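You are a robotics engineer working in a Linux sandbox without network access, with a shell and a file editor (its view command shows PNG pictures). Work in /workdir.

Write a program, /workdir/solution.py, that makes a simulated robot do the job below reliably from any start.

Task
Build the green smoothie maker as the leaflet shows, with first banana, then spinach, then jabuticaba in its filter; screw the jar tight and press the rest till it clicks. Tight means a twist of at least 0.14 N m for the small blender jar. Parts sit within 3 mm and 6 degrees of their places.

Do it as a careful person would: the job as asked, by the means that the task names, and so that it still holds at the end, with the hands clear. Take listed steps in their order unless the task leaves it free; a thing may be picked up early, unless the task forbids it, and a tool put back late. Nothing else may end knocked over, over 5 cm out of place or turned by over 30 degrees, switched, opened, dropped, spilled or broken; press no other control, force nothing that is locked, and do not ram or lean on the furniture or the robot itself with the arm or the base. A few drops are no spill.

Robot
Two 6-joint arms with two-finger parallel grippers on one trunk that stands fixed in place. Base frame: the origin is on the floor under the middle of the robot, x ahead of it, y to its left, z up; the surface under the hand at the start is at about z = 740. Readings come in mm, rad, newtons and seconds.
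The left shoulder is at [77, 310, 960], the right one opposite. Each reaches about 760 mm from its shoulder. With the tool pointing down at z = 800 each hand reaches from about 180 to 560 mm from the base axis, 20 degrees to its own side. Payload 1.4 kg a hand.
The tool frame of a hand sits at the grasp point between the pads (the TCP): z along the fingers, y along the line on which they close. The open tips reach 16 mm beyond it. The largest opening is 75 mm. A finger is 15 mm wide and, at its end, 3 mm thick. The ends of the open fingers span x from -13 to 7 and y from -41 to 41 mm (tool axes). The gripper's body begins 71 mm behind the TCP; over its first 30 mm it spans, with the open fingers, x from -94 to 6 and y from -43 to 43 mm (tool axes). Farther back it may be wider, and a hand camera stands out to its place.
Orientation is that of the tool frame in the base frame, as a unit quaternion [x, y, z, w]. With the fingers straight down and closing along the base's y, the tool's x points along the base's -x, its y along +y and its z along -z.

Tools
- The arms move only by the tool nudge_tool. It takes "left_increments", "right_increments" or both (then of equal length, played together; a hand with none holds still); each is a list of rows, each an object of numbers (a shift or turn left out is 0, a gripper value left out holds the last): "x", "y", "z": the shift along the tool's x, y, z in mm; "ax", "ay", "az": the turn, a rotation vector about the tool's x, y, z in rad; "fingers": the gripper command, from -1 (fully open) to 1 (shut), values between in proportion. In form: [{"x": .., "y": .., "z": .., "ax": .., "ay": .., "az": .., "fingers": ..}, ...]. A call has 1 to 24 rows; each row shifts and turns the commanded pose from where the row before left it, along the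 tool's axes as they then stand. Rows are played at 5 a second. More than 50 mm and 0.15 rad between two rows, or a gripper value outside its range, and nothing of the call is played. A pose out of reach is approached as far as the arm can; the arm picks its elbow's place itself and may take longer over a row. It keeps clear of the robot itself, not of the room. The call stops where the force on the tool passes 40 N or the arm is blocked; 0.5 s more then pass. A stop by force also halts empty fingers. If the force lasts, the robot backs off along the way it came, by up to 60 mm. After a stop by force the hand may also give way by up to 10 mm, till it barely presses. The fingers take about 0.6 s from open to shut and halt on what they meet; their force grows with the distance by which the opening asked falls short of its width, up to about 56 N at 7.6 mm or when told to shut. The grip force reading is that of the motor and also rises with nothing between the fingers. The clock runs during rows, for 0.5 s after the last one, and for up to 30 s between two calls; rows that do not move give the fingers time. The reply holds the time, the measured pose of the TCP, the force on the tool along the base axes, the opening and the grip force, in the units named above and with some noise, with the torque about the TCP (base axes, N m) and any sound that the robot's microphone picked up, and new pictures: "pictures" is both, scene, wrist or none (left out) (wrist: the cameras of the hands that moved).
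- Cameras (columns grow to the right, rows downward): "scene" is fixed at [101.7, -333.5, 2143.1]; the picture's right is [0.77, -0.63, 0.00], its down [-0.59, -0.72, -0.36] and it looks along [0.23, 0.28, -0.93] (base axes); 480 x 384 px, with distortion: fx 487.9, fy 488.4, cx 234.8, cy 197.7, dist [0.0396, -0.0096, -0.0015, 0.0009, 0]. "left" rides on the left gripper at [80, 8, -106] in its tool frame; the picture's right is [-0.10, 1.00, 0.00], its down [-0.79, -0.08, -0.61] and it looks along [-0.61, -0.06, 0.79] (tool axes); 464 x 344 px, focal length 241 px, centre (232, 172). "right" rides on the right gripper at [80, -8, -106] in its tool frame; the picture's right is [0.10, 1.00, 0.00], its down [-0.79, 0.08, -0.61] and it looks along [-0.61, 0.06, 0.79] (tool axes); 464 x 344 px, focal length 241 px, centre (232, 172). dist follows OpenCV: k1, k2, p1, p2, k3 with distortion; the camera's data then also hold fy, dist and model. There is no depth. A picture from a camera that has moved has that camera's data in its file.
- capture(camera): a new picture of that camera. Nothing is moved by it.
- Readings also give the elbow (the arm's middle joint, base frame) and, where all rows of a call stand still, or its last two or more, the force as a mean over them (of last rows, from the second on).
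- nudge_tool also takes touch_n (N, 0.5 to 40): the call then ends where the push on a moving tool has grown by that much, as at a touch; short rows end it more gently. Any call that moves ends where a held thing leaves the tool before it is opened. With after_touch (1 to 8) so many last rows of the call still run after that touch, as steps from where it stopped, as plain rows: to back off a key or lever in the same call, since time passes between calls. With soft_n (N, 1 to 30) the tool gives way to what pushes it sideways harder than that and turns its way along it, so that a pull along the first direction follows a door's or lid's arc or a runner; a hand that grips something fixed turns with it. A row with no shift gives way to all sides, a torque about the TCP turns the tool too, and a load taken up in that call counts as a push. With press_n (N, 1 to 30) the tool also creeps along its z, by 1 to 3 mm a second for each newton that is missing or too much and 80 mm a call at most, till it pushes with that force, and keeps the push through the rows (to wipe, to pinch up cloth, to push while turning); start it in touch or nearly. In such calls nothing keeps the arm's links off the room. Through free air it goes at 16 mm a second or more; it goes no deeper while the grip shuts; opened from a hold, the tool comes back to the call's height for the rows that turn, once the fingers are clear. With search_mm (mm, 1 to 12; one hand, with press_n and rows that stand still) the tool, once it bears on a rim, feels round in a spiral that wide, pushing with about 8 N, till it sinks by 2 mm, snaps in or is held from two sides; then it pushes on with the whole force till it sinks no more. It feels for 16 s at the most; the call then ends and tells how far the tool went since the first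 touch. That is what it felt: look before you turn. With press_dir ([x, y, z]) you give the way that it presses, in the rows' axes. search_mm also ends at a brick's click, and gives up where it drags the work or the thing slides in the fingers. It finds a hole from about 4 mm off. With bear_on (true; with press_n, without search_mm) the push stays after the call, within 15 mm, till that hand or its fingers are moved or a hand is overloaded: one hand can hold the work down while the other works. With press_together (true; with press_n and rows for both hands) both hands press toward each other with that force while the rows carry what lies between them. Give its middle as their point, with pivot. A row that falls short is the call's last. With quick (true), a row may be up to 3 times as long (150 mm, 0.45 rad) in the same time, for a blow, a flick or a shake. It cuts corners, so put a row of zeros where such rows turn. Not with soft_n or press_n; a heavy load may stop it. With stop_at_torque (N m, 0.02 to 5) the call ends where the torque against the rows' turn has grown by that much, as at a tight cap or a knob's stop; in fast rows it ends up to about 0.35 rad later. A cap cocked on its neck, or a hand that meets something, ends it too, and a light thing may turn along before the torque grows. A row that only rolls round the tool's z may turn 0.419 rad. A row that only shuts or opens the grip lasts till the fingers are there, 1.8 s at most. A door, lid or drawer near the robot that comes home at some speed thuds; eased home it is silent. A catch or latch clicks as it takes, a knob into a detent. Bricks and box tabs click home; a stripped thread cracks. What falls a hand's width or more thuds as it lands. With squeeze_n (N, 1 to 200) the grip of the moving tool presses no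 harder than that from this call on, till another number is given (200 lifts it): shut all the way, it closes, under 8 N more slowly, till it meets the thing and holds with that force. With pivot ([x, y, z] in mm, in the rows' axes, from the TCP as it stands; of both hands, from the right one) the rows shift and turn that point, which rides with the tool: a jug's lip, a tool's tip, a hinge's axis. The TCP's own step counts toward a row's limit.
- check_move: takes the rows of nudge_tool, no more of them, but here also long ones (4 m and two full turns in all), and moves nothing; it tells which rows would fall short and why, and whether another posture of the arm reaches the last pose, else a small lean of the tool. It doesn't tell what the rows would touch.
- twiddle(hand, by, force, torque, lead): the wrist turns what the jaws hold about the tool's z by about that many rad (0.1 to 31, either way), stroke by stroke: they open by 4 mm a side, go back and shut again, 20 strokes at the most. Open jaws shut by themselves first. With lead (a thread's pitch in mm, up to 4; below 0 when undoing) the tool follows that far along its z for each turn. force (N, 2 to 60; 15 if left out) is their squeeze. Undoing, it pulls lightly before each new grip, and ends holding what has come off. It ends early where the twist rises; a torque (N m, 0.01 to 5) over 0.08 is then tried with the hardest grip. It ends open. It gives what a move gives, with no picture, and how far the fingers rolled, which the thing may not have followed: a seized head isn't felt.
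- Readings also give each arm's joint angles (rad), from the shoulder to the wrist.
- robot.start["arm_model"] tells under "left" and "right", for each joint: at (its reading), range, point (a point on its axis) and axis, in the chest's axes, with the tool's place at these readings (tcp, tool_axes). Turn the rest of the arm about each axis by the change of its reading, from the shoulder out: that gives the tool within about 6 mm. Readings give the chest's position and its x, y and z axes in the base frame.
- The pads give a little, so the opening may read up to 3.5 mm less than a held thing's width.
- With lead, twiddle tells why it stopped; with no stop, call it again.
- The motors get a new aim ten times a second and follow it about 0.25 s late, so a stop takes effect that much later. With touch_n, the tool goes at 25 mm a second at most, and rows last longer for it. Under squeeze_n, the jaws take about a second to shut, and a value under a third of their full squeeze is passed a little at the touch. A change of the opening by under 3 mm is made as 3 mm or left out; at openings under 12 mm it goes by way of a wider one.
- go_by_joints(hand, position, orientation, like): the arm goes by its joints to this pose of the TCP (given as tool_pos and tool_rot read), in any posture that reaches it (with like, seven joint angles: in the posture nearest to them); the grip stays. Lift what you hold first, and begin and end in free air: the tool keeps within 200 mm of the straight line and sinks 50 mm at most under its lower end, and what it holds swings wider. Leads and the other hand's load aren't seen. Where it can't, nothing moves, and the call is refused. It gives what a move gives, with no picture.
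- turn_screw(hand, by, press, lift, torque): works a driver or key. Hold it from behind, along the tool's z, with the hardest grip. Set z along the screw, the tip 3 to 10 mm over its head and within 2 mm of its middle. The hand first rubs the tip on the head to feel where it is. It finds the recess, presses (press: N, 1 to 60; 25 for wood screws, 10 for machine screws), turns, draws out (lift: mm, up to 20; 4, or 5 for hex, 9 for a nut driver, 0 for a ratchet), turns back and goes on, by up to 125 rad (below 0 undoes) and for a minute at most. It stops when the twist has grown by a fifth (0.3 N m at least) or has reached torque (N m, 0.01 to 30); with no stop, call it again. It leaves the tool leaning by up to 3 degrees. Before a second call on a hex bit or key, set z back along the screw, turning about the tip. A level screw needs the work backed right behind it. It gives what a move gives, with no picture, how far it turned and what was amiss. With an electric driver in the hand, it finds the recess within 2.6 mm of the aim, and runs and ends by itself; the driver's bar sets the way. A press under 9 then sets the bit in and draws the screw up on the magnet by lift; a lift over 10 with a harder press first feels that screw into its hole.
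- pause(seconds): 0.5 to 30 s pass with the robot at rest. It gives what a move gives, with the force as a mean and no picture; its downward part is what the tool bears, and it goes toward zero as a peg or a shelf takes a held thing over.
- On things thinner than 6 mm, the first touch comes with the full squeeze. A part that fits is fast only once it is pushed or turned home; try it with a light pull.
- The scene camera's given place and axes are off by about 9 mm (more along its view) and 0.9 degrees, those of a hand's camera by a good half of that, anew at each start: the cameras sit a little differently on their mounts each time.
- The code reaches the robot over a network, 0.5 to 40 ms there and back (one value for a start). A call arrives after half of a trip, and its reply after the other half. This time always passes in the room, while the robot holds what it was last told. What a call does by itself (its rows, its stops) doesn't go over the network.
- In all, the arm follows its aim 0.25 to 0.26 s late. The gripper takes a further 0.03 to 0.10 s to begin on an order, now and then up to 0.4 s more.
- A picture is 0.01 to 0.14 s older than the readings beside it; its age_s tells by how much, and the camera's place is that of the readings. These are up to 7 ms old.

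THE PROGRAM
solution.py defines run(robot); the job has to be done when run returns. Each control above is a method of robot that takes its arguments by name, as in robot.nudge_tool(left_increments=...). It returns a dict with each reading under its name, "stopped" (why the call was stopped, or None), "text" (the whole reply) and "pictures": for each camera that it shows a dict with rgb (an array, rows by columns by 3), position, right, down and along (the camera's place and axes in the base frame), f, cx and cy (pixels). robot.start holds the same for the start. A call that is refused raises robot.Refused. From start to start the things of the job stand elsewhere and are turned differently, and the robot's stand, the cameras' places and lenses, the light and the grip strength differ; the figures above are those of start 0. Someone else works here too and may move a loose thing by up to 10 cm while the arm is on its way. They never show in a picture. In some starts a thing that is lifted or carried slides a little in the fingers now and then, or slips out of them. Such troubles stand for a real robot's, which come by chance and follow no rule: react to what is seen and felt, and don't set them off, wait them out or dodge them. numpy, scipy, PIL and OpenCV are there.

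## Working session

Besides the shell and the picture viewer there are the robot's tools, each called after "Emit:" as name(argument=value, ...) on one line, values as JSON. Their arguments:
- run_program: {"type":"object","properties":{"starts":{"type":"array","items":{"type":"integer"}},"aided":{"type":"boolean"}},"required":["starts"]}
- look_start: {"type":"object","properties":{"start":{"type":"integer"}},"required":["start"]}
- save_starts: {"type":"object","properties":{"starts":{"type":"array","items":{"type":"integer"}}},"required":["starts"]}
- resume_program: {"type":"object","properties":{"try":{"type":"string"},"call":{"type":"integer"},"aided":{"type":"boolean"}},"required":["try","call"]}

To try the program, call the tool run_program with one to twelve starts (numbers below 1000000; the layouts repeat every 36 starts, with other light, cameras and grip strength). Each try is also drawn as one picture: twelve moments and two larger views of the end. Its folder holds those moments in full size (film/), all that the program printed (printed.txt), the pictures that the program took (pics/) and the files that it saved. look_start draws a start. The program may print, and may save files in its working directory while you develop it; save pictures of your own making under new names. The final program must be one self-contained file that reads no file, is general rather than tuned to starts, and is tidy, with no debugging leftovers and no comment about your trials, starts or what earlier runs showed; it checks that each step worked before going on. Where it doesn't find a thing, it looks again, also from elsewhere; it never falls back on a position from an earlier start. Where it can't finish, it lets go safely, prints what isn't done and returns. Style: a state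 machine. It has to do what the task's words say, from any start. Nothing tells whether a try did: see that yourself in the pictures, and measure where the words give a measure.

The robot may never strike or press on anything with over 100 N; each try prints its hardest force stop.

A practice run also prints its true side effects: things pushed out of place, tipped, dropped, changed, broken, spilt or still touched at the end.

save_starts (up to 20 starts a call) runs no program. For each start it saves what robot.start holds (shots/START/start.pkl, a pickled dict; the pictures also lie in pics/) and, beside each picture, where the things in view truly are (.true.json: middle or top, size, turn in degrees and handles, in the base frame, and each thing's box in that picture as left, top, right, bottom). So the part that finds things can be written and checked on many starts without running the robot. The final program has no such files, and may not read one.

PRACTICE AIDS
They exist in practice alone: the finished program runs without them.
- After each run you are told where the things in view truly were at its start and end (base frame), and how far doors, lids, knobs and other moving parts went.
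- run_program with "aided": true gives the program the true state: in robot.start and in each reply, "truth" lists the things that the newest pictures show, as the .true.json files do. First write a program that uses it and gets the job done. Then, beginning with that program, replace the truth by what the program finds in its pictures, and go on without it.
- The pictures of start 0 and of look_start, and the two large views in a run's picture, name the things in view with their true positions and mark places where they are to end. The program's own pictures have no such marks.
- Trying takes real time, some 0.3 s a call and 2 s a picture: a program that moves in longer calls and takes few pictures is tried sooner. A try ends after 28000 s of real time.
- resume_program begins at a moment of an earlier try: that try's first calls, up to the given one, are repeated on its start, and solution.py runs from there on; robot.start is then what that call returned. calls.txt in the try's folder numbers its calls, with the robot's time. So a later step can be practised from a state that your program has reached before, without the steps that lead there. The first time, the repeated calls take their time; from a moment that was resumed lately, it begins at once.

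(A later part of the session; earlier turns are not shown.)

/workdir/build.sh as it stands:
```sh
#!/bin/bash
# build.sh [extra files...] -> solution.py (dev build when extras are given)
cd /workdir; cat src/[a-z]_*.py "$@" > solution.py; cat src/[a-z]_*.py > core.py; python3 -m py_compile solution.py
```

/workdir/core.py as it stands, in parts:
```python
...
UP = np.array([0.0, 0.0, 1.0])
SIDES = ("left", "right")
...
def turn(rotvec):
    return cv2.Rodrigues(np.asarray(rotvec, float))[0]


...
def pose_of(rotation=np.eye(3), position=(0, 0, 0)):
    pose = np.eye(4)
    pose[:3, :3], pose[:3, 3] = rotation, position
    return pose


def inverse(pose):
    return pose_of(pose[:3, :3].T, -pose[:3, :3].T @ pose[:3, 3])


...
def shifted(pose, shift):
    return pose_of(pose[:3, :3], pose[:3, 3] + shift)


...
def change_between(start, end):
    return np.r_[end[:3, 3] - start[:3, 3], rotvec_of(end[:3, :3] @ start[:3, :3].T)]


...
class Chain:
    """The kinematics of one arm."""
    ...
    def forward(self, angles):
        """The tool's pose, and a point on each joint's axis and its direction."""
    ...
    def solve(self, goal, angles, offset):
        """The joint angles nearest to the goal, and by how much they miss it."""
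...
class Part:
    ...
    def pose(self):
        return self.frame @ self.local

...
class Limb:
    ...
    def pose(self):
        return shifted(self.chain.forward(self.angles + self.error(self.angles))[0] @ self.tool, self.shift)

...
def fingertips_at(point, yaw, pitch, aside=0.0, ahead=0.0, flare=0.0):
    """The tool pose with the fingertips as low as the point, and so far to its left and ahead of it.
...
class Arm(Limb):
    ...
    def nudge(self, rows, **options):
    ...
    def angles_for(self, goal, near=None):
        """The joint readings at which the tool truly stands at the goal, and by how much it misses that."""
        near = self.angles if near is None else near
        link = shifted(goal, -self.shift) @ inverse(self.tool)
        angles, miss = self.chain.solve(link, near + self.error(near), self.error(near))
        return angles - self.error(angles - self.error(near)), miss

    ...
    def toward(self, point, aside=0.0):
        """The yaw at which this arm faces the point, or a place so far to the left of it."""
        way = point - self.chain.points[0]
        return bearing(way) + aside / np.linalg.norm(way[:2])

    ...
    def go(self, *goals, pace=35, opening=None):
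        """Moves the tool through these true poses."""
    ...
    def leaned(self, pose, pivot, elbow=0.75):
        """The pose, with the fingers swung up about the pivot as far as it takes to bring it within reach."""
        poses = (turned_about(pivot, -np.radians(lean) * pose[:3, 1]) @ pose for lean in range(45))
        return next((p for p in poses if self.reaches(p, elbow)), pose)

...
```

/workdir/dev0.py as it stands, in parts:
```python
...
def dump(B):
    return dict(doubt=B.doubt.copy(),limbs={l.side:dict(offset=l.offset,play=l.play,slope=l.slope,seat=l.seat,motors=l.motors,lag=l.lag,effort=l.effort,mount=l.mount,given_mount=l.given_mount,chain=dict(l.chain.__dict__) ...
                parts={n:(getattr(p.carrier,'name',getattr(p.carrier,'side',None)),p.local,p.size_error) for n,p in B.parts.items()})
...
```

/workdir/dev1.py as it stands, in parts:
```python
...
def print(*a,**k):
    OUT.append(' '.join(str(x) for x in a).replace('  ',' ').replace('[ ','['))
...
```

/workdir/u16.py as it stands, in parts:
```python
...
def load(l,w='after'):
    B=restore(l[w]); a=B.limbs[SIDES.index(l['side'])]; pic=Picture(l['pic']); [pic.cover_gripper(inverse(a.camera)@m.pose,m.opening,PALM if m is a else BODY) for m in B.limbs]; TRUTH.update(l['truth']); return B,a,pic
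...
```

View /workdir/v.png

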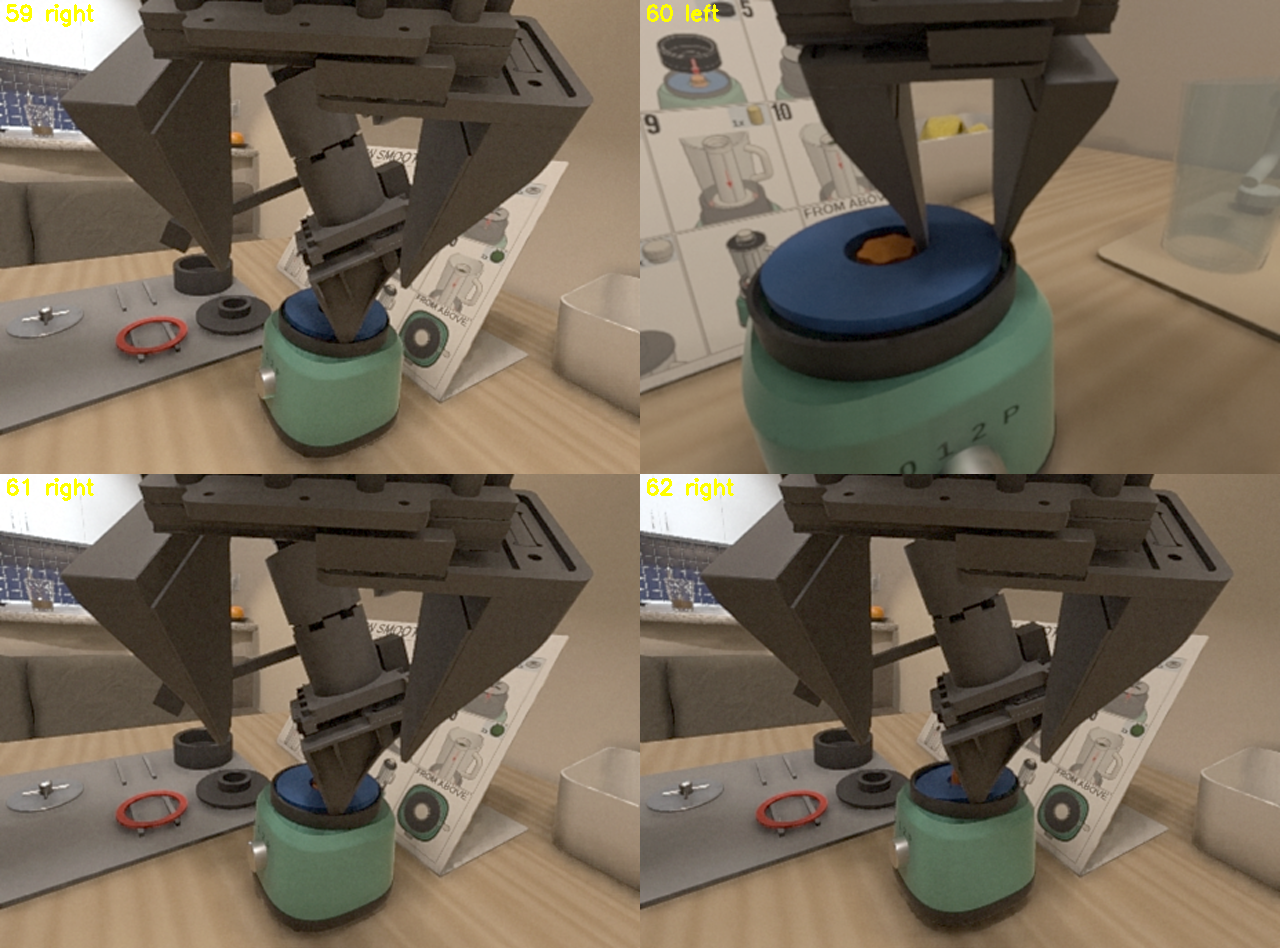

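```bash
cd /workdir && cat > plot.py <<'E'
import cv2,numpy as np
COL=[(200,80,0),(0,130,255),(0,160,0),(0,0,220),(180,80,150),(60,80,130),(200,120,230),(110,110,110),(0,190,190),(200,200,0),(0,0,0),(80,200,120)]
def scatter(x,y,c,xl,yl,title,xs=1,ys=2,w=600,h=330):
    im=np.full((h,w,3),255,np.uint8); X=lambda v:int((v-xl[0])/(xl[1]-xl[0])*w); Y=lambda v:int(h-(v-yl[0])/(yl[1]-yl[0])*h)
    for v in np.arange(np.ceil(xl[0]/xs)*xs,xl[1],xs): cv2.line(im,(X(v),0),(X(v),h),(130,)*3 if abs(v)<1e-9 else (225,)*3); cv2.putText(im,'%g'%v,(X(v),h-3),0,.35,(0,0,0))
    for v in np.arange(np.ceil(yl[0]/ys)*ys,yl[1],ys): cv2.line(im,(0,Y(v)),(w,Y(v)),(130,)*3 if abs(v)<1e-9 else (225,)*3); cv2.putText(im,'%g'%v,(0,Y(v)),0,.35,(0,0,0))
    for a,b,k in zip(x,y,c): cv2.circle(im,(X(np.clip(a,*xl)),Y(np.clip(b,*yl))),2,COL[k%12],-1)
    cv2.putText(im,title,(30,15),0,.5,(0,0,0)); cv2.rectangle(im,(0,0),(w-1,h-1),(0,0,0)); return im
def save(ims,n=2): cv2.imwrite('v.png',np.vstack([np.hstack(ims[i:i+n]) for i in range(0,len(ims),n)]))
E
cat > t_go.py <<'E'
import pickle,glob,numpy as np,sys
from plot import *
np.set_printoptions(precision=1,suppress=True,linewidth=200)
G=[]
for i,d in enumerate(sorted(glob.glob('runs/%s_*'%sys.argv[1]))):
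    for g in pickle.load(open(d+'/goes.pkl','rb')): g['run']=i; G.append(g)
G=[g for g in G if not g['effort'].any() and g['state'] in ('GRASP','INSERT','CARRY','SCREW','FACE') and g['pace']<=8]
print(len(G)); ims=[]
for j in range(6):
    dq=np.array([g['qg'][j]-g['q0'][j] for g in G])*1e3; e=np.array([g['q1'][j]-g['qg'][j] for g in G])*1e3
    ims.append(scatter(np.arcsinh(dq/2),e,[g['run'] for g in G],(-6,6),(-12,12),'J%d err mrad vs asinh(dq/2)'%j))
save(ims)
E
python3 t_go.py 040
```

```text
674
```

View /workdir/v.png

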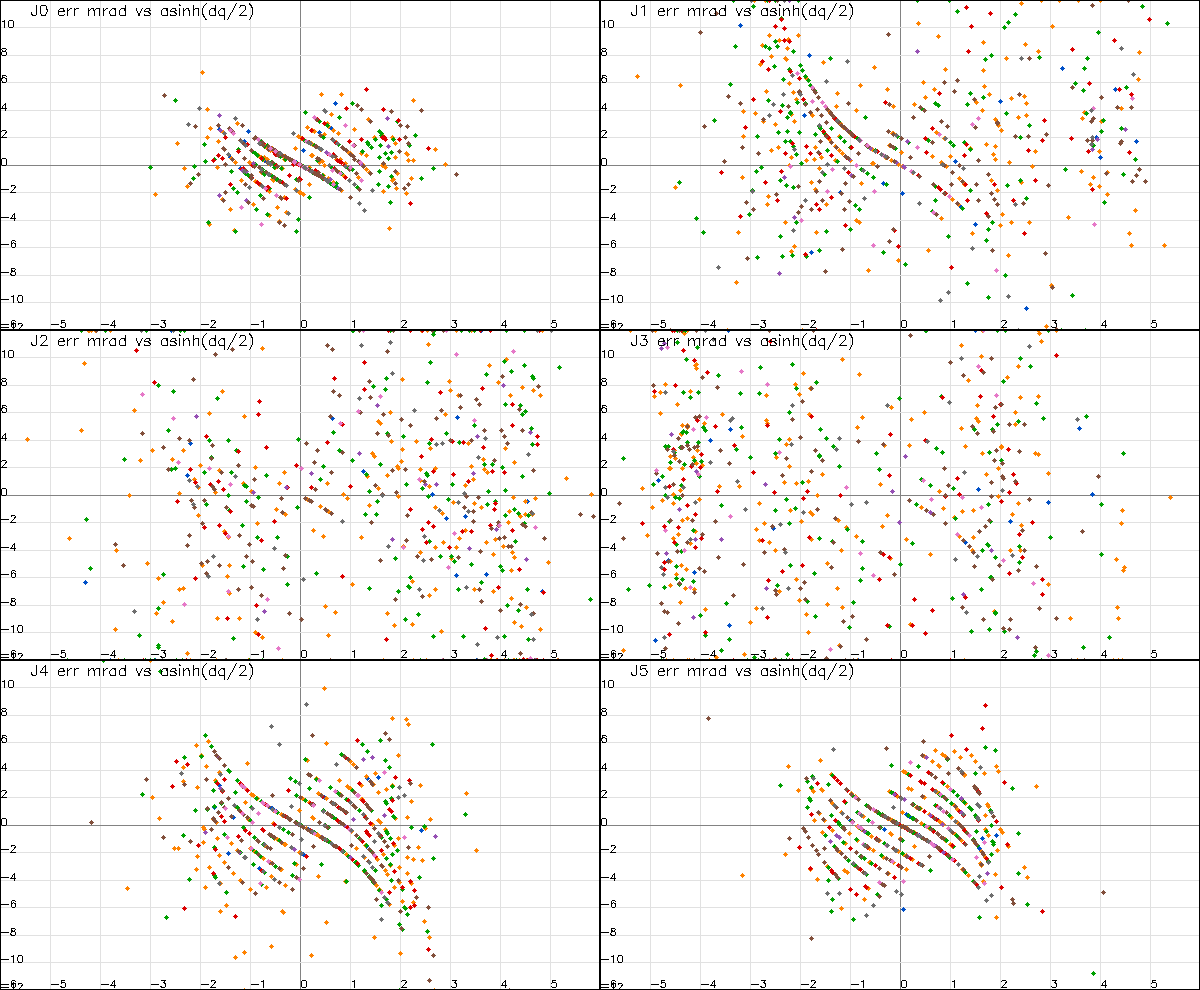

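```bash
cd /workdir && cat > t_cmd.py <<'E'
import pickle,glob,numpy as np,sys
from core import *
from plot import *
np.set_printoptions(precision=1,suppress=True,linewidth=200)
def P(o,side): return pose_of(Rotation.from_quat(o[side+'_tool_rot']).as_matrix(),o[side+'_tool_pos'])
def load(d):
    n=int(d.split('start')[1]); st=pickle.load(open('shots/%d/start.pkl'%(n%36),'rb')); C=pickle.load(open(d+'/calls.pkl','rb')); out=[]
    G={}
    for g in pickle.load(open(d+'/goes.pkl','rb')):
        for c in range(g['call']+1,g['call1']+1): G[c]=g
    for side in SIDES:
        ch=Chain(st['arm_model'][side],np.array(st['chest position'])); ch.limits[2,0]=0.05
        cmd=P(st,side); q=ch.home.copy(); qc=q.copy(); qm=q.copy()
        for c,name,kw,o in C:
            rows=kw.get(side+'_increments')
            if not rows: continue
            path=[qc]
            for r in rows:
                cmd=cmd@pose_of(turn([r.get(k,0) for k in ('ax','ay','az')]),[r.get(k,0) for k in 'xyz'])
                path.append(ch.solve(cmd,path[-1],np.zeros(6))[0])
            if o['stopped'] or any('out of reach' in k for k in o): break
            qc=path[-1]; m=np.array(o[side+'_joint angles'])[Chain.JOINTS]
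            qf=ch.solve(P(o,side),m,np.zeros(6))[0]
            out.append(dict(side=side,call=c,qc=qc,path=np.array(path),m=m,qf=qf,cmd=cmd,p=P(o,side),g=G.get(c),ch=ch,t=o['t'],f=np.array(o[side+'_ft_force']),run=n))
    return out
if __name__=='__main__':
    A=[load(d) for d in sorted(glob.glob('runs/%s_*'%sys.argv[1]))]
    pickle.dump(A,open('cmd.pkl','wb'))
    for r in [r for r in A[2] if r['side']=='left'][14:60]:
        g=r['g']; print(r['call'],(g['state'][:4],g['step'][:4],g['pace']) if g else '-','dqc',(r['path'][-1]-r['path'][0])*1e3,'e',(r['m']-r['qc'])*1e3,'ef',(r['qf']-r['qc'])*1e3,'el %.2f'%r['m'][2])
E
./build.sh dev1.py; python3 t_cmd.py 040
```

```text
40 ('GRAS', 'clut', 6) dqc [   0.8   90.3   21.1 -109.4   -0.7   -3.5] e [ 0.1 -4.2 -4.   7.2 11.1  3.1] ef [ 0.8 -4.1 -4.1  8.7  9.1  4. ] el 2.58
41 ('GRAS', 'clut', 3) dqc [  8.8 -11.7  -0.5  -4.2   9.4   8.2] e [-3.7  7.5 -4.6 11.4  1.7 -1.1] ef [-3.6  6.6 -4.6 10.9  1.5 -2.2] el 2.58
43 - dqc [0. 0. 0. 0. 0. 0.] e [-4.7  5.5 -4.6  9.4  0.7 -3.1] ef [-4.4  5.3 -5.4 10.5 -0.5 -2.8] el 2.58
44 ('GRAS', 'clut', 10) dqc [  -0.7 -143.1  -51.   196.    -0.3   -0.6] e [-8.   6.6  0.5 -1.6 -1.1 -4.5] ef [-6.6  7.2  0.9 -1.7 -0.7 -2.9] el 2.53
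45 ('GRAS', 'clut', 10) dqc [0. 0. 0. 0. 0. 0.] e [-4.   6.6  0.5 -1.6  0.9 -2.5] ef [-4.7  5.5  0.6  0.4 -0.4 -3.1] el 2.53
48 ('CARR', 'clut', 25) dqc [  158.1   736.9 -1671.1   933.2   -15.1    -4.8] e [-2.1 -2.4 -2.5  4.2  5.1  4.3] ef [-2.3 -0.4 -5.6  6.9  6.2  4.3] el 0.86
49 ('CARR', 'clut', 25) dqc [  1.2  88.2   8.1 -97.3   0.8   1.7] e [ -1.3   2.4 -15.5  12.5   6.3   3.6] ef [ -1.3   0.5 -12.2  11.3   4.4   3. ] el 0.85
50 ('CARR', 'clut', 25) dqc [0. 0. 0. 0. 0. 0.] e [ -1.3   2.4 -15.5  12.5   6.3   3.6] ef [ -1.3   0.5 -12.2  11.3   4.4   3. ] el 0.85
53 ('CARR', 'clut', 6) dqc [ -4.2 -10.9  86.8 -86.6  16.6  -3.8] e [ 0.9  2.3 -4.4  8.1 -3.3  0.4] ef [-0.   1.9 -3.8  8.6 -2.9  0. ] el 0.95
56 ('INSE', 'clut', 3) dqc [ -0.7  13.1  11.2 -13.1   3.7   5.7] e [ -1.4 -10.8   5.5  -1.8  -7.1  -1.3] ef [-0.7 -9.5  3.4 -0.5 -6.  -3.2] el 0.97
59 ('INSE', 'clut', 2) dqc [  6.7  11.3  32.8 -40.9   6.4  -4. ] e [-3.1 -9.1  0.7 -0.9 -6.5  2.7] ef [-1.6 -7.9 -3.4  3.  -4.8  3.2] el 1.00
60 - dqc [-4.3 15.9 10.4  9.9 -2.6  2.7] e [ -0.8 -24.9  -7.7 -11.8  -3.8  -1.9] ef [  0.5 -24.2 -12.4  -8.   -3.   -1.6] el 1.00
63 - dqc [-0.  0. -0.  0.  0. -0.] e [ -0.8 -27.   -2.7 -15.8  -3.8   2.1] ef [ -1.1 -26.5  -4.  -14.8  -4.4   3.2] el 1.01
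64 - dqc [  0.1 -21.5  -4.  -18.3  -0.3   2. ] e [-2.9 -5.5  1.3  0.5 -7.6  0. ] ef [-1.9 -6.7  2.4  0.5 -5.9  0.8] el 1.01
65 - dqc [0. 0. 0. 0. 0. 0.] e [-0.9 -2.5 -3.7  4.5 -0.6  1. ] ef [ 0.3 -3.3 -2.1  2.9  0.7  1.6] el 1.00
66 ('RELE', 'clut', 10) dqc [  -0.2  -19.7 -105.2  117.7   -0.6   -0.2] e [-0.7  7.3  5.5 -1.2 -1.   0.2] ef [-0.7  4.8  8.2 -4.1  0.1  1.2] el 0.91
70 ('LOCA', 'pad', 35) dqc [-618.7 -736.6 1259.3 -500.6   10.7   44.2] e [ 0.  -0.2 -6.8  3.4  9.3  3. ] ef [ 0.1 -1.8 -5.   3.6  8.8  1.4] el 2.15
71 ('LOCA', 'pad', 35) dqc [0. 0. 0. 0. 0. 0.] e [ 0.  -0.2 -6.8  3.4  9.3  3. ] ef [ 0.4 -1.8 -4.9  3.6  8.9  1.7] el 2.15
73 ('GRAS', 'pad', 25) dqc [  64.6  272.2 -107.5 -169.8  -14.5  -30.4] e [-4.5 -1.4 -7.3 18.2  0.8  0.4] ef [-5.8 -3.1 -4.2 15.2 -1.6  1. ] el 2.05
74 ('GRAS', 'pad', 25) dqc [0. 0. 0. 0. 0. 0.] e [-4.5 -1.4 -7.3 18.2  0.8  0.4] ef [-5.7 -2.8 -4.7 15.3 -1.6  1. ] el 2.05
76 ('GRAS', 'pad', 10) dqc [  1.7  54.   30.4 -78.7  10.1   3.3] e [ -5.3   1.6 -11.7   8.9  -4.3   0.1] ef [-4.3  0.3 -8.9  6.6 -4.5  1.6] el 2.07
78 ('GRAS', 'pad', 6) dqc [-13.2  44.8  17.7 -57.6   2.7  -5.8] e [-4.1 -4.2 -6.4  7.5 -7.1 -3.1] ef [-2.7 -4.3 -5.5  6.5 -7.  -2.2] el 2.10
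79 ('GRAS', 'pad', 3) dqc [  9.7 -12.5  -7.1   8.    2.5   7.7] e [-2.8  8.3 -1.3 -2.4 -4.6 -6.8] ef [-3.   8.2  2.3 -4.2 -4.9 -5.4] el 2.09
80 ('GRAS', 'pad', 3) dqc [-4.  -7.4 -3.2 10.7 -6.7  1.6] e [-2.8 10.7  1.9 -6.1  1.1 -5.3] ef [-1.8  9.3  3.4 -6.3 -0.  -3.4] el 2.09
82 - dqc [0. 0. 0. 0. 0. 0.] e [-0.8  6.7  1.9 -4.1  2.1 -1.3] ef [-1.3  6.6  2.4 -2.5  0.5 -0.9] el 2.09
83 ('GRAS', 'pad', 10) dqc [  0.1 -91.7 -32.6 125.1   0.1   0.1] e [ 1.1  9.4  5.5 -3.3  2.1  0.5] ef [ 0.9 10.1  5.5 -2.2  1.7  1. ] el 2.06
84 ('GRAS', 'pad', 10) dqc [0. 0. 0. 0. 0. 0.] e [ 1.1  9.4  5.5 -3.3  2.1  0.5] ef [ 0.9 10.1  5.5 -2.2  1.7  1. ] el 2.06
87 ('CARR', 'pad', 25) dqc [  628.8   488.6 -1181.2   700.3    -5.4   -33.2] e [-1.8  2.9 -9.3 11.4  4.5  5.7] ef [ -2.3   4.  -12.4  15.2   2.2   4.2] el 0.87
88 ('CARR', 'pad', 25) dqc [0. 0. 0. 0. 0. 0.] e [-3.8  2.9 -7.3  9.4  2.5  5.7] ef [-2.5  0.8 -3.4  5.5  3.5  5.8] el 0.87
89 ('CARR', 'pad', 25) dqc [0. 0. 0. 0. 0. 0.] e [-3.8  2.9 -7.3  9.4  2.5  5.7] ef [-2.5  0.8 -3.   5.1  3.5  5.8] el 0.87
92 ('CARR', 'pad', 6) dqc [  -9.5  -19.9  103.3 -100.6   -5.8   -1.3] e [ 2.7  6.8 -2.5  7.   8.3  3. ] ef [ 3.6  7.6 -3.8 10.2  9.4  3.1] el 0.98
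95 ('INSE', 'pad', 3) dqc [ -3.1  -4.3  23.9 -26.2  -5.3   6.8] e [  3.8   9.1 -10.5  16.2   6.7  -3.8] ef [  3.3  10.8 -12.5  18.5   6.6  -3.5] el 0.99
98 ('INSE', 'pad', 2) dqc [ -0.1  -2.1  16.1 -19.6   9.5   2.2] e [ -1.1  10.1 -14.6  18.7  -2.8  -2. ] ef [ -0.1  10.4 -14.9  18.7  -2.6  -0.8] el 1.01
101 - dqc [0. 0. 0. 0. 0. 0.] e [ -1.1  -0.9  -0.6   4.7 -16.8  -1. ] ef [ -0.1  -2.8   2.    1.  -15.7   1. ] el 1.02
102 ('RELE', 'pad', 10) dqc [  0.6  -9.  -73.8  82.9   0.2   0.5] e [  0.4  12.1   3.2  -5.2 -12.1  -1.5] ef [ 1.1 10.6  6.5 -7.2 -9.8 -0.6] el 0.95
107 ('LOCA', 'coll', 35) dqc [-644.9 -455.1  728.2 -263.3   17.6   37.9] e [ 1.3 -7.8  5.  -3.9  5.3  2.5] ef [ 1.  -7.3  4.2 -3.3  5.   2.7] el 1.68
108 ('LOCA', 'coll', 35) dqc [0. 0. 0. 0. 0. 0.] e [ 1.3 -7.8  5.  -3.9  5.3  2.5] ef [ 1.3 -7.4  4.2 -3.3  5.1  2.9] el 1.68
110 ('GRAS', 'coll', 25) dqc [  75.   302.6 -241.6  -47.9  -18.6  -24.7] e [ -0.8 -12.4  21.6  -8.    5.    5.2] ef [ -0.3 -12.2  22.6 -10.    6.4   5.9] el 1.46
111 ('GRAS', 'coll', 25) dqc [0. 0. 0. 0. 0. 0.] e [ -0.8 -12.4  21.6  -8.    5.    5.2] ef [ -0.3 -12.2  22.6 -10.    6.    4. ] el 1.46
113 ('GRAS', 'coll', 10) dqc [ -5.   36.   21.8 -56.6  -1.2  -1.4] e [ 0.2 -9.4  4.8 -0.3  4.2  2.6] ef [ 0.4 -9.7  3.4  1.6  3.5  1.8] el 1.46
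115 ('GRAS', 'coll', 6) dqc [ -3.5  45.   40.  -77.4   8.8   6.5] e [ 3.7 -4.4 -7.1  5.1 -0.7  0. ] ef [ 4.  -6.  -4.   3.7 -0.   0.4] el 1.49
116 ('GRAS', 'coll', 3) dqc [ -0.8 -10.1   7.7  -1.7  -8.3  -8.1] e [ 3.5  5.7 -2.8 -1.2  5.6  1.2] ef [ 3.1  4.8 -1.3 -1.5  6.2 -1. ] el 1.50
117 ('GRAS', 'coll', 3) dqc [ 4.5 -7.6 -7.3  7.8 -0.3  9.5] e [ 0.  10.3  2.5 -8.   2.9 -3.3] ef [-0.4  9.7  3.9 -8.5  2.  -2.4] el 1.50
118 ('GRAS', 'coll', 3) dqc [ 4.3 -4.8 -0.6  4.2  8.5 -8.6] e [-2.3 13.1 -1.9 -3.3 -4.7  1.3] ef [-1.6 13.3 -1.5 -3.4 -4.5  2.7] el 1.49
120 - dqc [0. 0. 0. 0. 0. 0.] e [-2.3 13.1 -3.9 -1.3 -0.7  1.3] ef [-1.  13.7 -2.8 -0.8 -0.3  2.5] el 1.49
121 ('GRAS', 'coll', 10) dqc [ -0.2 -59.7 -50.7 111.3  -0.1  -0.2] e [-0.1 18.8  8.7 -2.6 -0.6  1.5] ef [ 0.7 17.6  9.5 -3.7  0.8  3.9] el 1.45
```

```bash
cd /workdir && cat > t_cmd2.py <<'E'
import pickle,numpy as np
from core import *
from plot import *
A=pickle.load(open('cmd.pkl','rb')); R=[r for a in A for r in a if r['g'] and r['g']['pace']<=10 and not r['g']['effort'].any() and r['g']['state'] in ('GRASP','INSERT','CARRY') and r['g']['step']!='jar' and np.abs(r['path'][-1]-r['path'][0]).max()>1e-3]
ims=[]
for j in range(6):
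    dq=np.array([r['path'][-1][j]-r['path'][0][j] for r in R])*1e3; e=np.array([r['m'][j]-r['qc'][j] for r in R])*1e3
    ims.append(scatter(np.arcsinh(dq/2),e,[r['run']*1 for r in R],(-6,6),(-30,30),'J%d meas-cmd mrad vs asinh(dq/2)'%j,ys=5))
save(ims)
E
python3 t_cmd2.py
```

```text
(no output)
```

View /workdir/v.png

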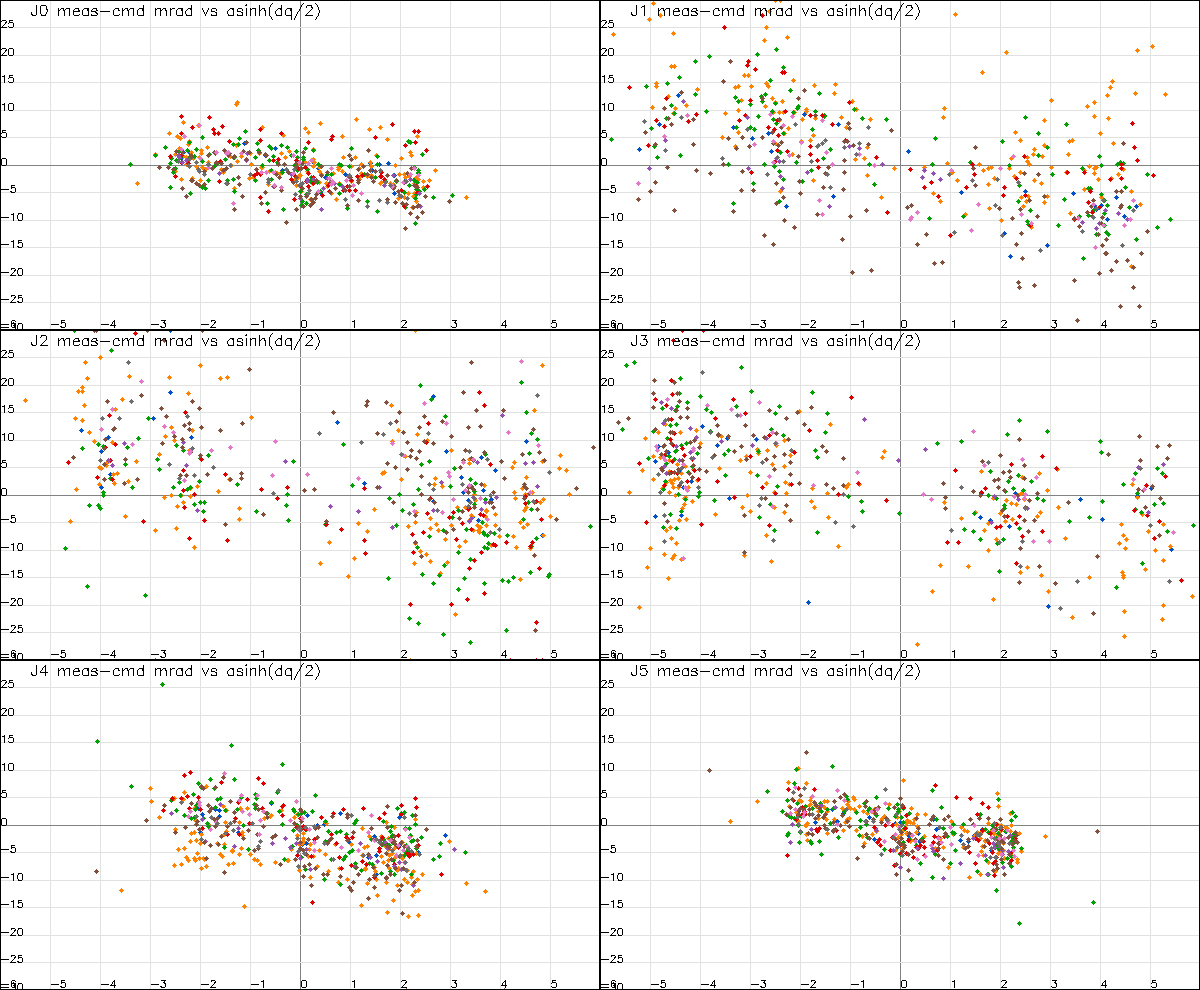

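```bash
cd /workdir && cat > x_fric.py <<'E'
def experiment(job):
    rng=np.random.default_rng(1); arm=job.arms[0]; REC=[]
    p=np.array([540,40,940.]); arm.go(fingertips_at(p+(-100,100,60),arm.toward(p),30)); arm.go(fingertips_at(p,arm.toward(p),42),pace=15)
    q0=arm.angles.copy(); cur=[q0]; print(q0*1000)
    def play(aims,tag):
        poses=[arm.chain.forward(a)[0] for a in [cur[0]]+list(aims)]
        rows=[dict(zip(("x","y","z","ax","ay","az"),change_between(np.eye(4),inverse(a)@b).tolist())) for a,b in zip(poses,poses[1:])]
        arm.nudge(rows); cur[0]=aims[-1]
        REC.append(dict(tag=tag,aim=aims[-1],m=arm.motors,p=arm.reading,cmd=poses[-1],qf=arm.chain.solve(arm.reading,arm.motors,np.zeros(6))[0]))
    sg=np.array([1,1,-1,1,1,1])
    for k in list(range(0,10))+list(range(10,-10,-1))+list(range(-10,6)):
        play([q0+sg*k*0.0025]*2,'stair')
    B=np.array([5,9,9,8,6,5])*1e-3*sg
    for tag,hi,lo,n,hold in (('none',0,0,0,1),('d1',2.0,.6,8,1),('d2',1.8,.5,8,2),('d3',3,1,12,1),('d4',1.4,.4,5,2)):
        for i in range(12):
            q=q0+rng.normal(size=6)*0.004
            aims=[q]+[q+B*a*(-1)**k for k,a in enumerate(np.linspace(hi,lo,n)) for _ in range(hold)]+[q,q]
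            play(aims,tag)
    pickle.dump(REC,open('fric.pkl','wb'))
E
./build.sh dev1.py x_fric.py
```

```text
(no output)
```

Emit:
run_program(starts=[1,2])

```text
start 1: the program ran to its end; ended at 228 s after 110 calls; force stops 0; side effects: none; picture: runs/041_start1/film.png
truly, at the start (base frame, mm): green motor base middle [545.0, 54.0, 793.0], turned -78.0 degrees; jar pad middle [462.0, 385.0, 758.0], turned -91.0 degrees; impeller plate middle [353.0, 362.0, 759.0], turned -91.0 degrees; gasket middle [459.0, 250.0, 757.0], turned -91.0 degrees; filter tube middle [456.0, -384.0, 817.0], turned -93.0 degrees; banana chunk middle [341.0, -208.0, 768.0], turned -93.0 degrees; frozen spinach ball middle [336.0, -293.0, 764.0], turned -93.0 degrees; frozen jabuticaba middle [331.0, -378.0, 763.0], turned -93.0 degrees; drive clutch middle [344.0, 227.0, 756.0], turned -91.0 degrees; jar collar middle [570.0, 384.0, 769.0], turned -91.0 degrees; small blender jar middle [543.0, -263.0, 823.0], turned -93.0 degrees; black jar lid middle [567.0, 249.0, 761.0], turned -91.0 degrees; filler cap middle [551.0, -390.0, 762.0], turned -93.0 degrees; beige fruit board middle [441.0, -298.0, 746.0], turned -93.0 degrees; grey draining board middle [460.0, 315.0, 747.0], turned -91.0 degrees
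truly, at the end (base frame, mm): green motor base middle [545.0, 54.0, 793.0], turned -78.0 degrees; jar pad middle [462.0, 385.0, 758.0], turned -91.0 degrees; impeller plate middle [353.0, 362.0, 759.0], turned -91.0 degrees; gasket middle [459.0, 250.0, 757.0], turned -91.0 degrees; filter tube middle [456.0, -384.0, 817.0], turned -93.0 degrees; banana chunk middle [341.0, -208.0, 768.0], turned -93.0 degrees; frozen spinach ball middle [336.0, -293.0, 764.0], turned -93.0 degrees; frozen jabuticaba middle [331.0, -378.0, 763.0], turned -93.0 degrees; drive clutch middle [344.0, 227.0, 756.0], turned -91.0 degrees; jar collar middle [570.0, 384.0, 769.0], turned -91.0 degrees; small blender jar middle [543.0, -263.0, 823.0], turned -93.0 degrees; black jar lid middle [567.0, 249.0, 761.0], turned -91.0 degrees; filler cap middle [551.0, -390.0, 762.0], turned -93.0 degrees; beige fruit board middle [441.0, -298.0, 746.0], turned -93.0 degrees; grey draining board middle [460.0, 315.0, 747.0], turned -91.0 degrees; blender leaflet middle [798.0, 250.0, 873.0], turned -96.0 degrees

start 2: the program ran to its end; ended at 230 s after 110 calls; force stops 0; side effects: none; picture: runs/041_start2/film.png
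truly, at the start (base frame, mm): green motor base middle [543.0, 69.0, 793.0], turned -82.0 degrees; jar pad middle [430.0, 386.0, 758.0], turned -88.0 degrees; impeller plate middle [323.0, 358.0, 759.0], turned -88.0 degrees; gasket middle [435.0, 251.0, 757.0], turned -88.0 degrees; filter tube middle [481.0, -366.0, 817.0], turned -87.0 degrees; banana chunk middle [346.0, -204.0, 768.0], turned -87.0 degrees; frozen spinach ball middle [351.0, -288.0, 764.0], turned -87.0 degrees; frozen jabuticaba middle [356.0, -373.0, 763.0], turned -87.0 degrees; drive clutch middle [320.0, 222.0, 756.0], turned -88.0 degrees; jar collar middle [538.0, 389.0, 769.0], turned -88.0 degrees; small blender jar middle [553.0, -236.0, 823.0], turned -87.0 degrees; black jar lid middle [543.0, 254.0, 761.0], turned -88.0 degrees; filler cap middle [576.0, -361.0, 762.0], turned -87.0 degrees; grey draining board middle [433.0, 316.0, 747.0], turned -88.0 degrees; beige fruit board middle [456.0, -282.0, 746.0], turned -87.0 degrees
truly, at the end (base frame, mm): green motor base middle [543.0, 69.0, 793.0], turned -82.0 degrees; jar pad middle [430.0, 386.0, 758.0], turned -88.0 degrees; impeller plate middle [323.0, 358.0, 759.0], turned -88.0 degrees; gasket middle [435.0, 251.0, 757.0], turned -88.0 degrees; filter tube middle [481.0, -366.0, 817.0], turned -87.0 degrees; banana chunk middle [346.0, -204.0, 768.0], turned -87.0 degrees; frozen spinach ball middle [351.0, -288.0, 764.0], turned -87.0 degrees; frozen jabuticaba middle [356.0, -373.0, 763.0], turned -87.0 degrees; drive clutch middle [320.0, 222.0, 756.0], turned -88.0 degrees; jar collar middle [538.0, 389.0, 769.0], turned -88.0 degrees; small blender jar middle [553.0, -236.0, 823.0], turned -87.0 degrees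; black jar lid middle [543.0, 254.0, 761.0], turned -88.0 degrees; filler cap middle [576.0, -361.0, 762.0], turned -87.0 degrees; blender leaflet middle [748.0, 217.0, 873.0], turned -93.0 degrees; beige fruit board middle [456.0, -282.0, 746.0], turned -87.0 degrees; grey draining board middle [433.0, 316.0, 747.0], turned -88.0 degrees
```

```bash
cd /workdir; cat > t_fric.py <<'E'
import pickle,numpy as np,sys,glob
from core import *
np.set_printoptions(precision=1,suppress=True,linewidth=200)
for d in sorted(glob.glob('runs/%s_*'%sys.argv[1])):
    R=pickle.load(open(d+'/fric.pkl','rb'))
    if d.endswith(sys.argv[2]):
        S=[r for r in R if r['tag']=='stair']
        for r in S[:46:1]: print('%.1f'%((r['aim']-S[0]['aim'])[0]*1e3),((r['m']-r['aim'])*1e3).round().astype(int),((r['qf']-r['aim'])*1e3).round().astype(int),change_between(r['cmd'],r['p'])[:3])
    for tag in dict.fromkeys(r['tag'] for r in R):
        S=[r for r in R if r['tag']==tag]; e=np.array([r['m']-r['aim'] for r in S])*1e3; c=np.array([change_between(r['cmd'],r['p'])[:3] for r in S])
        print(tag,'mean',e.mean(0),'sd',e.std(0),'xyz',c.mean(0),c.std(0))
E
python3 t_fric.py 041 2
```

```text
stair mean [ 3.7  7.5 -6.7 -1.4  2.3  5.3] sd [2.8 8.1 5.2 4.3 4.6 3.8] xyz [ 0.6 -2.6 -1.2] [0.5 1.  3.2]
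none mean [ 3.8  9.6 -8.3  0.4  1.9  6.7] sd [2.  3.5 3.  2.9 2.1 1.6] xyz [ 0.5 -2.8 -2. ] [0.9 0.8 1.7]
d1 mean [  3.4  11.3 -10.5   1.    3.9   4.6] sd [1.5 1.7 5.3 4.4 2.2 1.3] xyz [ 1.1 -2.4 -1.8] [0.5 0.5 0.8]
d2 mean [  4.   14.3 -13.3   0.6   4.1   5.9] sd [0.8 1.6 3.6 3.1 1.8 2.6] xyz [ 1.7 -2.9 -2.4] [0.3 0.4 1. ]
d3 mean [  2.2  13.5 -10.2  -1.4   2.9   4.6] sd [1.4 2.4 2.5 2.3 2.1 1.8] xyz [ 1.8 -2.2 -3. ] [0.4 0.5 0.6]
d4 mean [ 1.3 11.4 -9.4  0.7  3.   4.3] sd [1.4 2.1 3.8 3.9 2.7 1.6] xyz [ 1.4 -1.5 -2.4] [0.3 0.4 1.1]
0.0 [2 0 0 0 0 0] [ 3  0  0  1  2 -1] [-0.9 -1.2 -0.2]
2.5 [-1 -2  8 -5 -2 -3] [ 1 -3  8 -6 -1 -3] [-0.7 -0.1 -0.5]
5.0 [ 2  0  3  0 -3 -4] [ 2  1  2  2 -3 -4] [-1.3 -0.7 -1.2]
7.5 [-1 -5  8 -2 -6 -6] [-1 -4  8 -5 -5 -5] [-0.9  0.2 -0.3]
10.0 [-1 -7 10 -6 -7 -7] [-1 -7 12 -9 -8 -7] [-1.1  0.   0.3]
12.5 [-2 -3  4 -1 -5 -5] [-1 -3  6 -3 -5 -6] [-0.6  0.3 -0.1]
15.0 [-1 -5  6 -4 -6 -5] [ 1 -5  8 -6 -5 -5] [-0.9 -0.6  0.2]
17.5 [-2 -8 11 -6 -8 -8] [-1 -8 12 -9 -7 -7] [-0.8 -0.2  0.8]
20.0 [ 3 -4 11 -8  2 -6] [ 4 -5 12 -9  4 -7] [-1.4 -0.6 -1.1]
22.5 [  2  -7  16 -11   2  -8] [  2  -8  16 -12   1  -6] [-1.4 -0.2 -0.3]
25.0 [ 3 -4  6 -4  3 -4] [ 3 -4  6 -4  4 -5] [-1.  -0.5  0.2]
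22.5 [ 4 -2  4 -1  6 -3] [ 5 -1  4 -1  6 -2] [-1.4 -1.2 -0.4]
20.0 [ 5  1  2 -2  6 -1] [ 6  2  2 -3  6 -1] [-0.9 -1.9 -1.4]
17.5 [5 5 0 1 8 1] [ 6  5 -1  0  8  2] [-0.8 -2.  -1.9]
15.0 [ 8  6 -3  3 11  4] [ 7  7 -3  2  9  3] [-1.  -2.4 -2.8]
12.5 [ 5  4  8 -3  9 -1] [ 6  6  8 -3 10  1] [-2.  -0.9 -5.6]
10.0 [ 8  7  4 -3 11  2] [ 7  8  4 -1 10  3] [-1.9 -1.8 -5.6]
7.5 [ 8  9  1  2 14  5] [ 8  9  4 -2 12  5] [-1.7 -1.8 -5.9]
5.0 [ 6 12 -2  4 11  0] [ 7 13 -4  7 10  0] [-1.5 -1.6 -6.1]
2.5 [ 8 14 -4  7 14  2] [ 9 15 -6  9 12  2] [-1.8 -2.2 -6.7]
0.0 [ 9  9  8 -7 16  5] [ 9  8 12 -9 15  5] [-1.9 -1.8 -7.2]
-2.5 [ 8 11  6 -5 12  2] [ 8 10  9 -7 14  1] [-1.5 -1.6 -7.8]
-5.0 [ 7 14  2  0 15  3] [ 8 14  4 -1 14  2] [-1.6 -1.6 -8.6]
-7.5 [ 6  9  8 -9 11  0] [ 7 10  8 -7 14  1] [-0.9 -1.  -7.2]
-10.0 [ 7 12  5 -6 13  1] [ 6 14  2 -1 11  1] [-0.9 -1.3 -7.8]
-12.5 [ 7 10  3 -2 14  2] [ 7 11  2 -1 14  1] [-1.1 -1.3 -6.6]
-15.0 [ 8 13 -1  3 15  3] [ 9 13  0  2 15  3] [-1.4 -1.8 -7.2]
-17.5 [ 9  8  8 -9 13  2] [ 9  9  8 -8 13  1] [-1.2 -2.2 -6.6]
-20.0 [10 11  6 -6 15  4] [11 12  4 -5 15  4] [-1.5 -3.  -7.1]
-22.5 [ 8 13  2 -4 14  3] [ 9 13  3 -3 15  3] [-1.3 -2.4 -7.8]
-25.0 [ 8 16 -1  2 14  4] [ 9 15  1 -1 16  5] [-1.1 -2.  -8.4]
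-22.5 [ 7 13  2 -2 12  1] [ 7 13  4 -3 14  1] [-0.9 -1.3 -7.6]
-20.0 [ 5 11  4 -4 11 -1] [ 6 10  7 -6 12  0] [-0.8 -0.8 -7.1]
-17.5 [ 3  8  8 -7  9 -3] [ 5  7 11 -9 10 -3] [-0.9 -0.4 -6.6]
-15.0 [ 3  6 11 -9  6 -6] [ 4  6 10 -8  5 -5] [-0.9 -0.6 -5.9]
-12.5 [ 0  3  5 -2  2 -6] [ 2  4  7 -4  2 -5] [-0.9  0.1 -4.1]
-10.0 [ 2  1  5 -2  1 -8] [ 2  1  8 -4  0 -7] [-1.1 -0.3 -2.7]
-7.5 [ 0 -2  8 -5 -1 -8] [ 2  0  6 -2 -1 -8] [-1.1 -0.4 -1.8]
-5.0 [ 2 -4 10 -7 -4 -9] [ 2 -4 11 -7 -3 -8] [-1.6 -0.7 -1.4]
-2.5 [ 1  0  3 -1 -2 -7] [ 1 -1  4 -3 -3 -7] [-0.6 -0.5 -0.9]
0.0 [ 2 -3  5 -5 -4 -7] [ 2 -4  7 -6 -3 -7] [-1.1 -0.9 -0.1]
2.5 [ -1  -5  10  -7  -4 -10] [ 0 -6 10 -8 -5 -9] [-0.8 -0.3  0.5]
5.0 [ 2 -7 10 -7 -3 -5] [  2  -7  13 -10  -2  -7] [-1.3 -0.5  0.2]
7.5 [ -1  -9  13 -10  -6  -8] [  1 -10  15 -12  -4  -9] [-1.1 -0.1  0.9]
10.0 [ -1 -10  15 -12  -3  -5] [  0 -10  16 -12  -4  -5] [-1.1 -0.1  1. ]
12.5 [  0 -12  20 -15  -3  -6] [  1 -13  19 -16  -4  -5] [-1.5 -0.4  1.6]
stair mean [ 3.9  2.9  5.6 -3.9  4.7 -2.2] sd [3.6 7.9 5.  4.4 7.7 4.4] xyz [-1.2 -1.  -3.4] [0.3 0.8 3.4]
none mean [ 4.4  2.1  4.6 -3.1  4.8 -0.3] sd [1.8 3.8 2.8 3.1 3.2 1.1] xyz [-1.2 -1.2 -2.3] [0.5 0.6 1.7]
d1 mean [ 3.7  6.1  2.4 -4.3  4.5 -1. ] sd [1.3 1.  2.5 2.5 3.3 1.2] xyz [-0.4 -1.2 -3.9] [0.4 0.4 0.6]
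d2 mean [ 5.   8.6  2.5 -5.9  5.3  0.1] sd [1.  1.9 3.8 3.5 1.6 2.3] xyz [-0.6 -2.  -4.9] [0.5 0.2 0.9]
d3 mean [ 5.3  5.8  5.8 -5.1  4.1  2.3] sd [1.1 2.4 4.6 2.8 2.2 1.9] xyz [-1.3 -1.8 -4.7] [0.6 0.4 1. ]
d4 mean [ 4.7  3.6  7.2 -4.9  4.8  2.3] sd [1.5 1.9 4.4 4.2 2.5 2.2] xyz [-1.7 -1.3 -4.2] [0.4 0.4 0.9]
```

```bash
cd /workdir && sed -n 132,275p runs/040_start7/log.txt | cut -c1-200 | grep -v "^== \(ADV\|LOC\)" | sed -n '8,45p;95,135p'
```

```text
 look68 #160 l: coll 0.57
 look69 #162 l: coll 0.64
 look70 #167 l: coll 0.68
  #170 t266 l {'squeeze_n': 50} f [1. 0.1 1.6] w 8.6 gf 42.3 | 
 look71 #173 l: coll 0.79
  in hand [15.8 44.9 39.9] axis [-25.5  0.1 -51.3]
  collar est [538.9 382.3 782.1] tilt 1.3 | err [0.9 -2.7 0.1] true tilt 1 yaw -87
== CARRY collar #173 t270 try0
 look72 #174 r: base 0.74
 look73 #178 r: base 0.57 pad 0.76 coll 0.68(2)
 look74 #179 l: base 0.37/0.46(2) pad 0.69 coll 0.62
  collar est [3.1 -3.6 42.1] tilt 0.2 | err [1.1 0. -0.9] true tilt 1 yaw -122
== INSERT collar #180 t281 try0
 look75 #181 r: base 0.41 coll 0.56
 look76 #182 l: base 0.45 coll 0.51
  collar est [0.  1.2 18.4] tilt 0.3 | err [1. -0.1 -0.6] true tilt 1 yaw -122
 look77 #184 r: base 0.38 coll 0.52
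 look78 #185 l: -base 0.25 coll 0.51
  collar est [-0.6 -0.3 18.3] tilt 0.1 | err [-0.6 -1.6 0.3] true tilt 1 yaw -121
 look79 #188 r: base 0.49 coll 0.54
 look80 #189 l: base 0.53 coll 0.54
  collar est [0.7 2.7 9.2] tilt 0.8 | err [0.7 -0.6 -0.8] true tilt 3 yaw -121
== RELEASE collar #189 t288 try0
== TAMP collar #193 t295 try0
 look81 #196 r: base 0.69 coll 0.73(4)
 look82 #197 l: base 0.55 coll 0.52(2)
  collar est [1.2 3.2 8.7] tilt 3.1 | err [1.2 0.8 -0.3] true tilt 4 yaw -121
tamp: the collar does not click
== RECOVER collar #206 t319 try0
 look83 #207 r: base 0.59
== TAMP collar #207 t319 try1
 look84 #209 r: base 0.62 coll 0.51/0.70(3)
 look85 #210 l: base 0.50 coll 0.53(2)
  collar est [-0.2 0.3 7.2] tilt 1.0 | err [-0.2 -0. -0.8] true tilt 0 yaw -119
  #215 t333 l f [-2.8 0.8 0.7] w 41.8 gf 0.0 | heard: snap
== CHECK collar #218 t338 try1
 look86 #219 r: base 0.70 coll 0.71
 look87 #220 l: base 0.43 coll 0.50
== CARRY gasket #279 t416 try0
 look112 #280 r: base 0.73 coll 0.72
 look113 #284 r: base 0.70 coll 0.63 gask 0.62
 look114 #285 l: base 0.53 coll 0.61 gask 0.49
  gasket est [0.4 -2.6 75.8] tilt 0.5 | err [1.4 0. -0.2] true tilt 1 yaw -107
== INSERT gasket #286 t426 try0
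 look115 #287 r: base 0.71 coll 0.71 gask 0.57
 look116 #288 l: base 0.66 coll 0.48 gask 0.68
  gasket est [-1.4 -1.4 53.4] tilt 0.6 | err [1.6 0.2 -0.6] true tilt 1 yaw -108
 look117 #290 r: base 0.74 coll 0.70 gask 0.57
 look118 #291 l: base 0.63 coll 0.51 gask 0.68
  gasket est [-1.4 -1.3 53.1] tilt 0.3 | err [1.6 -0.7 0.1] true tilt 0 yaw -107
 look119 #293 r: base 0.73 coll 0.70 gask 0.58
 look120 #294 l: base 0.63 coll 0.48 gask 0.68
  gasket est [-1.3 -1.3 52.9] tilt 0.5 | err [0.7 -0.7 -0.1] true tilt 1 yaw -107
 look121 #296 r: base 0.72 coll 0.69 gask 0.58
 look122 #297 l: base 0.64 coll 0.48 gask 0.65
  gasket est [-0.5 -1.3 52.6] tilt 0.7 | err [1.4 -0.6 -0.4] true tilt 1 yaw -107
 look123 #300 r: base 0.71 coll 0.67 gask 0.53
 look124 #301 l: base 0.66 coll 0.61 gask 0.66
  gasket est [2.7 1.2 46. ] tilt 0.6 | err [0.7 -0.1 0. ] true tilt 1 yaw -107
== RELEASE gasket #301 t439 try0
== CHECK gasket #303 t442 try0
 look125 #304 r: base 0.71 coll 0.68 -gask 0.00/0.37
 look126 #305 l: base 0.40/0.59(2) coll 0.62 -gask 0.18/0.43
  gasket est [0.3 0.2 26. ] tilt 0.8 | err [-0.7 -2.1 -11. ] true tilt 16 yaw -106
 look127 #306 r: base 0.71 coll 0.69 -gask 0.00/0.34
 look128 #307 l: base 0.63 coll 0.64 gask 0.08/0.73(11)
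  gasket est [2.3 2.4 36.7] tilt 14.7 | err [1.3 0.1 -0.3] true tilt 16 yaw -106
check: the gasket sits askew
== RECOVER gasket #307 t442 try0
 look129 #309 r: base 0.71 coll 0.69
== CHECK gasket #309 t445 try1
 look130 #310 r: base 0.71 coll 0.68 gask 0.54
 look131 #311 l: base 0.62 coll 0.63 gask 0.71
  gasket est [2.  2.5 37. ] tilt 14.8 | err [1.  0.2 -0. ] true tilt 16 yaw -106
check: the gasket sits askew
== RECOVER gasket #311 t445 try1
 look132 #312 r: base 0.71 coll 0.70
== CHECK gasket #312 t445 try2
 look133 #313 r: base 0.70 coll 0.69 gask 0.56
```

```bash
cd /workdir && cat > x_trim.py <<'E'
def experiment(job):
    rng=np.random.default_rng(int(job.arms[0].reading[0,3]*10)); REC=[]
    B=np.array([5,9,-9,8,6,5])*1e-3
    def trim(arm,goal,hi,lo,n):
        aim=arm.angles_for(goal)[0]
        aims=[arm.aim]+[aim+B*a*(-1)**k for k,a in enumerate(np.linspace(hi,lo,n))]+[aim]
        poses=[arm.chain.forward(a)[0] for a in aims]
        arm.nudge([dict(zip(("x","y","z","ax","ay","az"),change_between(np.eye(4),inverse(a)@b).tolist())) for a,b in zip(poses,poses[1:])]+[{}])
        arm.lag=np.zeros(6)
    def err(arm,goal):
        return turn(-arm.toward(goal[:3,3])*UP)@(arm.pose[:3,3]-goal[:3,3])
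    for arm in job.arms:
        home=arm.pose; sg=1 if arm.side=='left' else -1
        for i in range(18):
            p=np.array([rng.uniform(515,580),rng.uniform(-20,60)*sg,rng.uniform(900,1040)])
            var=((2,.6,8),(2.4,.4,14),(1.6,.6,5))[i%3]
            def at(dz): return arm.leaned(fingertips_at(p+dz*UP,arm.toward(p),25),p+dz*UP,0.75)
            def down(dz): return shifted(at(0),dz*UP)
            arm.STICTION=np.array([3,8,5,5,6,4])*1e-3
            arm.go(at(30),pace=25); arm.go(at(0),pace=6); E=[err(arm,at(0))]; L=[]
            goal=at(0)
            for k in range(3):
                trim(arm,goal,*var); E.append(err(arm,goal))
            start=arm.pose; q0=arm.angles; goal=shifted(start,-rng.uniform(8,25)*UP); qg=arm.angles_for(goal)[0]
            arm.go(goal,pace=2); E.append(err(arm,goal))
            REC.append(dict(var=var,E=np.array(E),dq=qg-q0,eq=arm.angles-qg,side=arm.side))
        arm.go(home)
    pickle.dump(REC,open('fric.pkl','wb'))
E
./build.sh dev1.py x_trim.py
```

```text
(no output)
```

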